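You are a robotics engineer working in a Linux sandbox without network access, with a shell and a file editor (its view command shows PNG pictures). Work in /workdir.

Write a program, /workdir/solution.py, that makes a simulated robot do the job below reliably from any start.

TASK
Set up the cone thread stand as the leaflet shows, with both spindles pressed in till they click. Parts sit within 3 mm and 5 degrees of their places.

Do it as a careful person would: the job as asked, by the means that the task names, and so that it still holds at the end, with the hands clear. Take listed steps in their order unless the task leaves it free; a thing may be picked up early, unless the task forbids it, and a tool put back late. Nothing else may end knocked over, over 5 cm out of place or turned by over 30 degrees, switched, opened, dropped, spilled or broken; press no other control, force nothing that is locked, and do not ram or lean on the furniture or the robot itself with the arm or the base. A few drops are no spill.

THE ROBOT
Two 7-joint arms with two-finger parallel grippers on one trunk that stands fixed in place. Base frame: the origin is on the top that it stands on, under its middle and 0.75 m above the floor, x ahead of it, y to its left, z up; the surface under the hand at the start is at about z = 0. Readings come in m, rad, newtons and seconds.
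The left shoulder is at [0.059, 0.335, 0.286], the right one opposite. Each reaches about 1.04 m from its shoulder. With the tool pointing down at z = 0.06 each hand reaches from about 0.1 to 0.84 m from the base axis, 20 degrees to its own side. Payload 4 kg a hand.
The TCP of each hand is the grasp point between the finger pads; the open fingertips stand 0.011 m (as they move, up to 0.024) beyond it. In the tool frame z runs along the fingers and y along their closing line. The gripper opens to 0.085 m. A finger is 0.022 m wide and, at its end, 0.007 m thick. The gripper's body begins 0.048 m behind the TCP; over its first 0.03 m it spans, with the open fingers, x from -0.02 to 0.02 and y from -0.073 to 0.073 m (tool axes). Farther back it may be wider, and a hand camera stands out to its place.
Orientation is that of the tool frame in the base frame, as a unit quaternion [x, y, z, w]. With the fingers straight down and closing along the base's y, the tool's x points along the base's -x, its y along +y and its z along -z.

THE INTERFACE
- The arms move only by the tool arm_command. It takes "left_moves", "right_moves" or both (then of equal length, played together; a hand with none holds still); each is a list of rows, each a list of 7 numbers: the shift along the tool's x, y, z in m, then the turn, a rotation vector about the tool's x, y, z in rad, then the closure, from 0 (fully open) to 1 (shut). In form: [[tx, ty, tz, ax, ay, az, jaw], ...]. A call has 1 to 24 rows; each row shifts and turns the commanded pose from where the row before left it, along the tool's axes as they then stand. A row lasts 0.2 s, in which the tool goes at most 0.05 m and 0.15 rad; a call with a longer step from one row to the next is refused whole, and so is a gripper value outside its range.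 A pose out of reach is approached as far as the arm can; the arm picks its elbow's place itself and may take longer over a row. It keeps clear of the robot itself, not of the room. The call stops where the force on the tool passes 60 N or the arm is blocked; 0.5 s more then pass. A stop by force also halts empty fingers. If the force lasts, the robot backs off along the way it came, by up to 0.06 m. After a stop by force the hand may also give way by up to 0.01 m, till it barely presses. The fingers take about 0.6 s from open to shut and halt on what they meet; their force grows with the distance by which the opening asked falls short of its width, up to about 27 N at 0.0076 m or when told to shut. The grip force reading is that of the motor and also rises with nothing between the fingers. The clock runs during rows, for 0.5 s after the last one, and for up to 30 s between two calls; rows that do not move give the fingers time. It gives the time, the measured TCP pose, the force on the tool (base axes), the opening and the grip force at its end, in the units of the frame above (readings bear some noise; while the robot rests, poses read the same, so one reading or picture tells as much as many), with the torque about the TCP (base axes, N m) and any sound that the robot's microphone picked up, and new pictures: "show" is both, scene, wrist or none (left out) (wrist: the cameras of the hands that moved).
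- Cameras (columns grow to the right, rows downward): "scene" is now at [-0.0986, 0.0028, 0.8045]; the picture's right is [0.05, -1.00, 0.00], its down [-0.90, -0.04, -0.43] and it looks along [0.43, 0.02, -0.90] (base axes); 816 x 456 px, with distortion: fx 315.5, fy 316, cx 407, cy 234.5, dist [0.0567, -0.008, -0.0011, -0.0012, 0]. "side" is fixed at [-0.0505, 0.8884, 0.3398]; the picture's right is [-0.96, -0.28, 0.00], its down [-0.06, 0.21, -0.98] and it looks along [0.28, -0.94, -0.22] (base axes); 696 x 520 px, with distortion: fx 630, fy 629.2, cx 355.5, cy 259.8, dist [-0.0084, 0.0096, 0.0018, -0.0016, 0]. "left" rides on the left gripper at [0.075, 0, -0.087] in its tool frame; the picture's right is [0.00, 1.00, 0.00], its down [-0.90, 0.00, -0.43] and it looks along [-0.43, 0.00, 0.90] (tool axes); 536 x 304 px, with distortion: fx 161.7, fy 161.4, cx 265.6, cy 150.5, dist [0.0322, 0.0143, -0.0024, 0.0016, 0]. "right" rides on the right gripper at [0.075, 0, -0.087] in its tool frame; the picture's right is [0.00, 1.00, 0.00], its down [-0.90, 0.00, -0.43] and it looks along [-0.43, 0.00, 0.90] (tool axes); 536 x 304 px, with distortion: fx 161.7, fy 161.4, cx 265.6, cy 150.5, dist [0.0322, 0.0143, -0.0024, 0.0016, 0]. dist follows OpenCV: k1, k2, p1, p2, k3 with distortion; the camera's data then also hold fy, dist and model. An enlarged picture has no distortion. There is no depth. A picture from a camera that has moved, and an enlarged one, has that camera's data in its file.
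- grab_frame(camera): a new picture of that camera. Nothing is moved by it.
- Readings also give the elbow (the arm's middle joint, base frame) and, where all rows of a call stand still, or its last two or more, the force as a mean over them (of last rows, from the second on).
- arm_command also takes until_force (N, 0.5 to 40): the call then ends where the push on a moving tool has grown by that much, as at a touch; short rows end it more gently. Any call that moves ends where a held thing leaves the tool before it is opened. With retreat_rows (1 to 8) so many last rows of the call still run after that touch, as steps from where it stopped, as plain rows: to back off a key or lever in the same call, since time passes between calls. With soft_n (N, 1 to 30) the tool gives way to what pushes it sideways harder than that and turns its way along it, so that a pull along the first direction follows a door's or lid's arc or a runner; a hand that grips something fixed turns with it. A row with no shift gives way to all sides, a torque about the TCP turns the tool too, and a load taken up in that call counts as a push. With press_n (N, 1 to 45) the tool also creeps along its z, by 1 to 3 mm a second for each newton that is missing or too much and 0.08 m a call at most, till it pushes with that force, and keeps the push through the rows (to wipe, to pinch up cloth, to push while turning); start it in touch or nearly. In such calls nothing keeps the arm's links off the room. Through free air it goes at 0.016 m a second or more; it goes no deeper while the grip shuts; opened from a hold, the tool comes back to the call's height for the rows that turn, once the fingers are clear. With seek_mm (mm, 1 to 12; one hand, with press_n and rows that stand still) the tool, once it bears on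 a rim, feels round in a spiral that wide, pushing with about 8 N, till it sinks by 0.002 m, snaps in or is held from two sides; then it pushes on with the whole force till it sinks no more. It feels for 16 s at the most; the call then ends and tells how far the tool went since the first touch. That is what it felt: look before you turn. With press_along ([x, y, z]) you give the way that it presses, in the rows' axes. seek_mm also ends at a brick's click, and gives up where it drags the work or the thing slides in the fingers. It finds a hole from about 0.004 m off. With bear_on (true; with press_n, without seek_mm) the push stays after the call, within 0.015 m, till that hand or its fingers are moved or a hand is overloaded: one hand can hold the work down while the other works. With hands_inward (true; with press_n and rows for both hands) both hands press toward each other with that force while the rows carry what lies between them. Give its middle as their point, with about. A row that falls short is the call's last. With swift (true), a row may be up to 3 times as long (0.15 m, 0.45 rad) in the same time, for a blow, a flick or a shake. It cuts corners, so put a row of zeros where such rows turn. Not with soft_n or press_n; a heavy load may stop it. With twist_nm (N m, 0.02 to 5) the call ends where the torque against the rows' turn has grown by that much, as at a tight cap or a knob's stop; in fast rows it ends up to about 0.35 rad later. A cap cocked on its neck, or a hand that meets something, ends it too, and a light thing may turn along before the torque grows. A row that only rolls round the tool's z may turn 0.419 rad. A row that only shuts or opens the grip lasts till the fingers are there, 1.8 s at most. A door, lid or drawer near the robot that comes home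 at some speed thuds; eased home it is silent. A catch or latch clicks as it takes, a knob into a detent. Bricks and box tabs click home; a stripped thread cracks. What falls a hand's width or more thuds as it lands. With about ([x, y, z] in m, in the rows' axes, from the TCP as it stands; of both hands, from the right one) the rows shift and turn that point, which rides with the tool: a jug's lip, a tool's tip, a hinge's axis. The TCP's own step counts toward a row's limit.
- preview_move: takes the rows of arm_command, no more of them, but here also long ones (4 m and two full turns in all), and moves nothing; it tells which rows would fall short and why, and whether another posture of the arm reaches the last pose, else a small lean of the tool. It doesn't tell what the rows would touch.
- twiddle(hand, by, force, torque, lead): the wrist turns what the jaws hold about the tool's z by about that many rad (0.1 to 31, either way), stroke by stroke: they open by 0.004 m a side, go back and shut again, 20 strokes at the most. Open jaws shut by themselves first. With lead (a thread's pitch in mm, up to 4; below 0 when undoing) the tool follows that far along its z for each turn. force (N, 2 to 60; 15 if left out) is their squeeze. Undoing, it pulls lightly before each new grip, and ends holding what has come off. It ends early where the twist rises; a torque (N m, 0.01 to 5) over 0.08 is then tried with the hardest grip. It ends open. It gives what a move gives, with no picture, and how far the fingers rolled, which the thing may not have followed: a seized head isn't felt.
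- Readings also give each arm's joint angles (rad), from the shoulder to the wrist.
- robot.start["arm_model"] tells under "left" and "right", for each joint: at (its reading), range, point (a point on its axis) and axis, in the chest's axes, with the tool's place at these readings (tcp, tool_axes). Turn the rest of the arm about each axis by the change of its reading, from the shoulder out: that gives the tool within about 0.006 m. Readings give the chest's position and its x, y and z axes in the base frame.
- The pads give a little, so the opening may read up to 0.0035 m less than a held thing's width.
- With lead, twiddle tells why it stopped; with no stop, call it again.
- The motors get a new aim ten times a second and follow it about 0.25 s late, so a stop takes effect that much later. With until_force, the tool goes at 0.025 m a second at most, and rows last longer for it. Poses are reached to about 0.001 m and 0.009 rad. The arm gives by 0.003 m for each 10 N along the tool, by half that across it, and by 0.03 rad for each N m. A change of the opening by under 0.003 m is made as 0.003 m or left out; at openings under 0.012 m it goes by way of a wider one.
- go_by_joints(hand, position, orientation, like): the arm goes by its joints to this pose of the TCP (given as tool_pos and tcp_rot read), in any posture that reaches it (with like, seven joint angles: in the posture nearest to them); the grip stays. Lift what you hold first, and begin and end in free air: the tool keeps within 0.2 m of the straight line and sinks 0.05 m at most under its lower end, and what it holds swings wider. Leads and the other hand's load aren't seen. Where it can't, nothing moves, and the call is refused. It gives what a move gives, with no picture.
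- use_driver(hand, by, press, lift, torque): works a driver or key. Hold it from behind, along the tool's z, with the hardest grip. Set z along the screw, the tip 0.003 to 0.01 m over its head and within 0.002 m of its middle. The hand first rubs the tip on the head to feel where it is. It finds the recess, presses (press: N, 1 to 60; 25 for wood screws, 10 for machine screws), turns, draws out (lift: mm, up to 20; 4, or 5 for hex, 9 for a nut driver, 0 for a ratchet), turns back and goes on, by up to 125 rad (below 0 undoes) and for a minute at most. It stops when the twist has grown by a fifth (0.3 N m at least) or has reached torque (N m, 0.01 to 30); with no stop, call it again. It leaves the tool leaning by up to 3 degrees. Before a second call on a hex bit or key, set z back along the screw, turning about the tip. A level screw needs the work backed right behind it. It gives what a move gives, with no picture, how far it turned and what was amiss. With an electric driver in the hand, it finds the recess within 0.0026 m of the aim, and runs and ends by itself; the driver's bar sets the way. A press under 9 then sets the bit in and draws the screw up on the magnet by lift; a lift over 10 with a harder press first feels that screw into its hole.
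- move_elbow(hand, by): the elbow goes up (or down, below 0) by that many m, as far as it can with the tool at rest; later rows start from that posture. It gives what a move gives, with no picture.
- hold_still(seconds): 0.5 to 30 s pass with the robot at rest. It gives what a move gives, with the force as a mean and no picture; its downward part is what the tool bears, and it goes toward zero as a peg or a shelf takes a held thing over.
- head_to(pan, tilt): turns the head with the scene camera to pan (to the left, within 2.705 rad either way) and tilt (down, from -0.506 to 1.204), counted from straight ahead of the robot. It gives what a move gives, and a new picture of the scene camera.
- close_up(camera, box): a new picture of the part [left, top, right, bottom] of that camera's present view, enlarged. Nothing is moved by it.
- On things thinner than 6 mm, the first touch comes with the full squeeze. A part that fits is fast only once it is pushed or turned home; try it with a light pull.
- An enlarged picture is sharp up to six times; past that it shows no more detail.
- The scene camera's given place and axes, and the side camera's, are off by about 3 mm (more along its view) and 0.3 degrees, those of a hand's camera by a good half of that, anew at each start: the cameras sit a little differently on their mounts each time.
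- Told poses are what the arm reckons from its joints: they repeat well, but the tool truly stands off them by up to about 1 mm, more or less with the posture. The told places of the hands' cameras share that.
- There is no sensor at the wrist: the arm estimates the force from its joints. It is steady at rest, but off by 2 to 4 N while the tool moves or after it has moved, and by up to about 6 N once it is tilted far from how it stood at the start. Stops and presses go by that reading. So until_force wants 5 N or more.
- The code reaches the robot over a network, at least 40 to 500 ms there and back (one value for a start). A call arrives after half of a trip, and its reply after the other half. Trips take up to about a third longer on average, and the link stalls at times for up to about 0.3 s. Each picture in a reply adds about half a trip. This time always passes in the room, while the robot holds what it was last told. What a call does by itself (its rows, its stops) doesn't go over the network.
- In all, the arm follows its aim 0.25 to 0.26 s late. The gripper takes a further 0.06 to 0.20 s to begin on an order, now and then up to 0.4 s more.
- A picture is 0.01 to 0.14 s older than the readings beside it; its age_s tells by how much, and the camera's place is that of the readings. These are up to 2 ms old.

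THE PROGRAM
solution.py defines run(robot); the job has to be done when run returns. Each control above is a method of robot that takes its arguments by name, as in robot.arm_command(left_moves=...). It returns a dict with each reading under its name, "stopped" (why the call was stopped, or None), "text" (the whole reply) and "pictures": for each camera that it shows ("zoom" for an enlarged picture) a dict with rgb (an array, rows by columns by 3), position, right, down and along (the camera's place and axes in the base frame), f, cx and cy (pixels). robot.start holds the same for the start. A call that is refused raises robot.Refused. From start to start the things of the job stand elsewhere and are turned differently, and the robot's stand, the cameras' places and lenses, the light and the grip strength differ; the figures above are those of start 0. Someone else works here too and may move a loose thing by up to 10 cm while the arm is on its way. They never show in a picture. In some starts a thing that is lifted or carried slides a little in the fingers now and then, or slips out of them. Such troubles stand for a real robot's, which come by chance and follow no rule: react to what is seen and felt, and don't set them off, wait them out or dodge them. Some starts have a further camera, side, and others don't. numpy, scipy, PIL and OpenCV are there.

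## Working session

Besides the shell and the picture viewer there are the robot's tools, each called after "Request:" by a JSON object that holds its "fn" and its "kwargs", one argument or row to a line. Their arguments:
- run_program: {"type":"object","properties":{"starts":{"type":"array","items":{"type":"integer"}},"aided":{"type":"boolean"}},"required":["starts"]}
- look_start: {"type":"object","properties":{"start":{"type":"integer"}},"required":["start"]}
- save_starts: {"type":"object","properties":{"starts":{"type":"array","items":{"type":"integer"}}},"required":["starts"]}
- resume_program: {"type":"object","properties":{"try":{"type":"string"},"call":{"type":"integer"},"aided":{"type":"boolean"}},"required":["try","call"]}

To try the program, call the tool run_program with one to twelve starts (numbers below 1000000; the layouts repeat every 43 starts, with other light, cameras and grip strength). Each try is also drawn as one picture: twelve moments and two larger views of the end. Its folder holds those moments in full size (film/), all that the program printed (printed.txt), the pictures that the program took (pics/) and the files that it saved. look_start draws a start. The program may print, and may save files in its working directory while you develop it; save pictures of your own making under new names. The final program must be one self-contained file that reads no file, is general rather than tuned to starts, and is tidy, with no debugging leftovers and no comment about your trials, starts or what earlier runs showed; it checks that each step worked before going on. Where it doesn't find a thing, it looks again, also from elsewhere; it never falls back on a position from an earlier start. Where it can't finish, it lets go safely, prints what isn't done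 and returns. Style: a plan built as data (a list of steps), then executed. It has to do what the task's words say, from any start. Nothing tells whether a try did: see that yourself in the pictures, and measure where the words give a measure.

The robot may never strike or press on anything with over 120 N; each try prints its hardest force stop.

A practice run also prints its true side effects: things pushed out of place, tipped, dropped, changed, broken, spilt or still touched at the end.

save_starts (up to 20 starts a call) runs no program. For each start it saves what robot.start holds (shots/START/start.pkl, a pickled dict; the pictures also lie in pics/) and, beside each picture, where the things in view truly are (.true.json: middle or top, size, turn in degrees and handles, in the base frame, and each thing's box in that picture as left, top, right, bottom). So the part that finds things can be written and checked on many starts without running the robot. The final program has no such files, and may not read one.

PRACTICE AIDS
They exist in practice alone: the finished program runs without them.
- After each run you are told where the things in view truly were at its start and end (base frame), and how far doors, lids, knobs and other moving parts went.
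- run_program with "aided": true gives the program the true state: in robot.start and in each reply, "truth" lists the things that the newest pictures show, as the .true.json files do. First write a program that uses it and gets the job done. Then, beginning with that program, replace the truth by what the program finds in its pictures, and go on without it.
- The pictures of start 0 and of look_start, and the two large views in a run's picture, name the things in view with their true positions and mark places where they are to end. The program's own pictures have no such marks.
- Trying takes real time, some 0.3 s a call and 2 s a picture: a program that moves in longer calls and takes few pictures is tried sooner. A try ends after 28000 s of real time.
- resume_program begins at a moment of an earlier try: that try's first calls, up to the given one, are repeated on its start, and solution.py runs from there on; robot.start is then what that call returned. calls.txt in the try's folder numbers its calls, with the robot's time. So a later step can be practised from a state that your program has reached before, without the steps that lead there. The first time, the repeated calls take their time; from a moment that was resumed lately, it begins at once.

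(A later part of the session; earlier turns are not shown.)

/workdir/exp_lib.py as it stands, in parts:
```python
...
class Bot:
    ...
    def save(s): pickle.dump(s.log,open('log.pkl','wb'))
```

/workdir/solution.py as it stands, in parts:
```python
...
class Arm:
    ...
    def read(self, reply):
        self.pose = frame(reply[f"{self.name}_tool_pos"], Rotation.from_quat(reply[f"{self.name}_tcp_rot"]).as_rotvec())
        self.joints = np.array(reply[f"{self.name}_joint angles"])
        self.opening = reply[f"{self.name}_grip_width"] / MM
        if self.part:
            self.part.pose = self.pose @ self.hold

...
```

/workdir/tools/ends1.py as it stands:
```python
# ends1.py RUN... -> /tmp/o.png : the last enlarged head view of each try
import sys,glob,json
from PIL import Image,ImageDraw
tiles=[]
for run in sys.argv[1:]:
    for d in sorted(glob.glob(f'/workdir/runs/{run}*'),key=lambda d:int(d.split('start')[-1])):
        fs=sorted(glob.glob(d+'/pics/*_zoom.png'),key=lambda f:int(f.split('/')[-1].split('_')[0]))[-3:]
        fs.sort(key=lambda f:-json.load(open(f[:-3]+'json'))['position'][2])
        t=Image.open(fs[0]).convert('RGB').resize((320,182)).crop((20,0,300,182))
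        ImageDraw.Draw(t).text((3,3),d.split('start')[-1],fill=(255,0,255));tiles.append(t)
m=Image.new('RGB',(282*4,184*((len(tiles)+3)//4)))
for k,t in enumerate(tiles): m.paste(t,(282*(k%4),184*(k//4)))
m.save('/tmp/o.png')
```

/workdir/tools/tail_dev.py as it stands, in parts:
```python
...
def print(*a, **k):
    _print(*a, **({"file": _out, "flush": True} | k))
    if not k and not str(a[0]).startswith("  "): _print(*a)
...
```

```bash
cd /workdir; python3 tools/ends1.py 042; cmp solution.py /tmp/final_a.py && cmp solution.py runs/042_start257/solution.py && echo same
P=$(ls runs/0{39,40,41,42}_start*/printed.txt); echo tries $(echo $P | wc -w); echo "tries with slips" $(grep -l slipped $P | wc -l) "slips" $(cat $P | grep -c slipped); cat $P | grep -v "^done" | sed 's/.*: //; s/red cone\|blue cone\|holder\|spindle\|mast/X/' | sort | uniq -c; echo done lines $(cat $P | grep -c "^done:")
```

```text
same
tries 43
tries with slips 15 slips 26
      4 no way to carry the X to its place
     13 the X had to be moved first
      4 the X is not where it was
     26 the X slipped out of the fingers
      2 the hand met something on its way to the X
done lines 301
```

View /tmp/o.png

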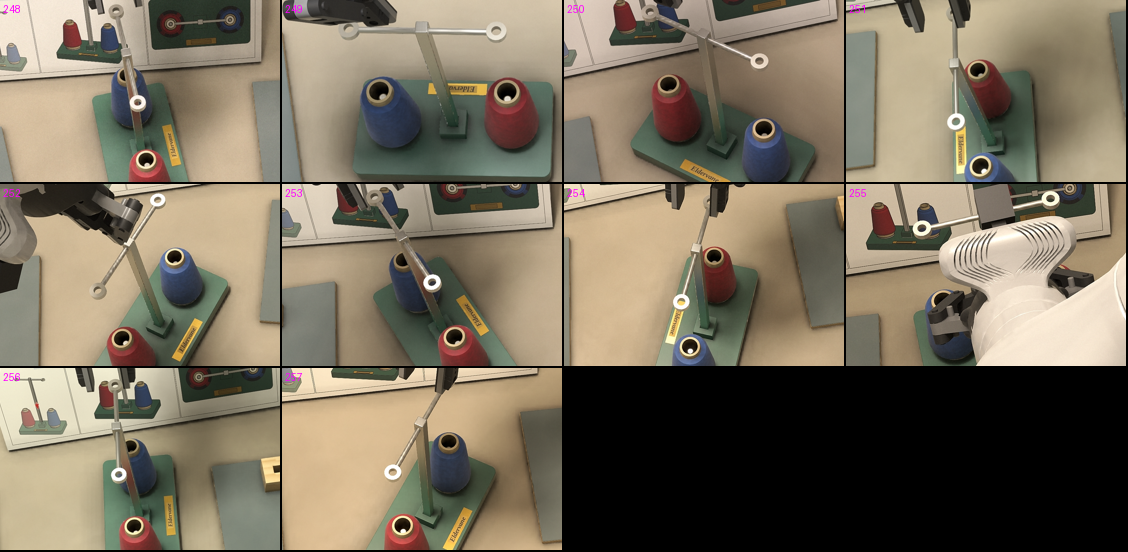

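```bash
cd /workdir && python3 -c "
from PIL import Image
im=Image.open('runs/042_start255/film.png');print(im.size);im.crop((0,615,640,985)).resize((1120,648),Image.LANCZOS).save('/tmp/o.png')"
```

```text
(1280, 1000)
```

View /tmp/o.png

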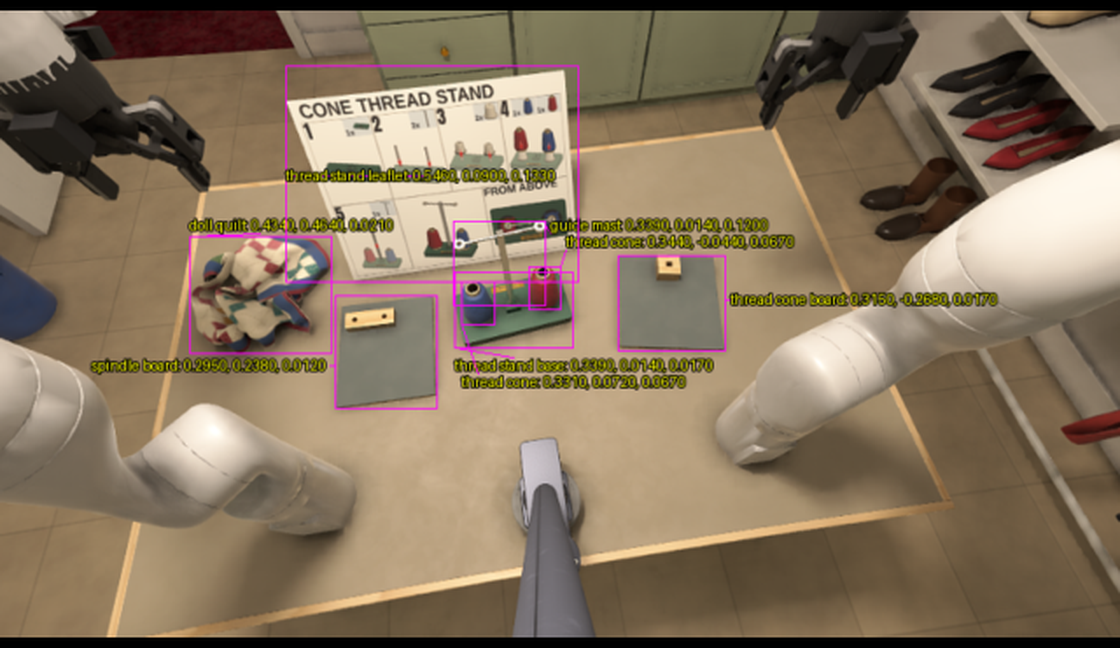

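```bash
cd /workdir && md5sum solution.py runs/039*/solution.py runs/04[0-2]*/solution.py | awk '{print $1}' | sort | uniq -c && python3 -c "import ast;ast.parse(open('solution.py').read());print('parses')" && wc -l solution.py && grep -nE "open\(|truth|imwrite|pickle" solution.py | head
```

```text
     44 4cc6f7843c0b16508d08bfb59e7b8e19
parses
2056 solution.py
```

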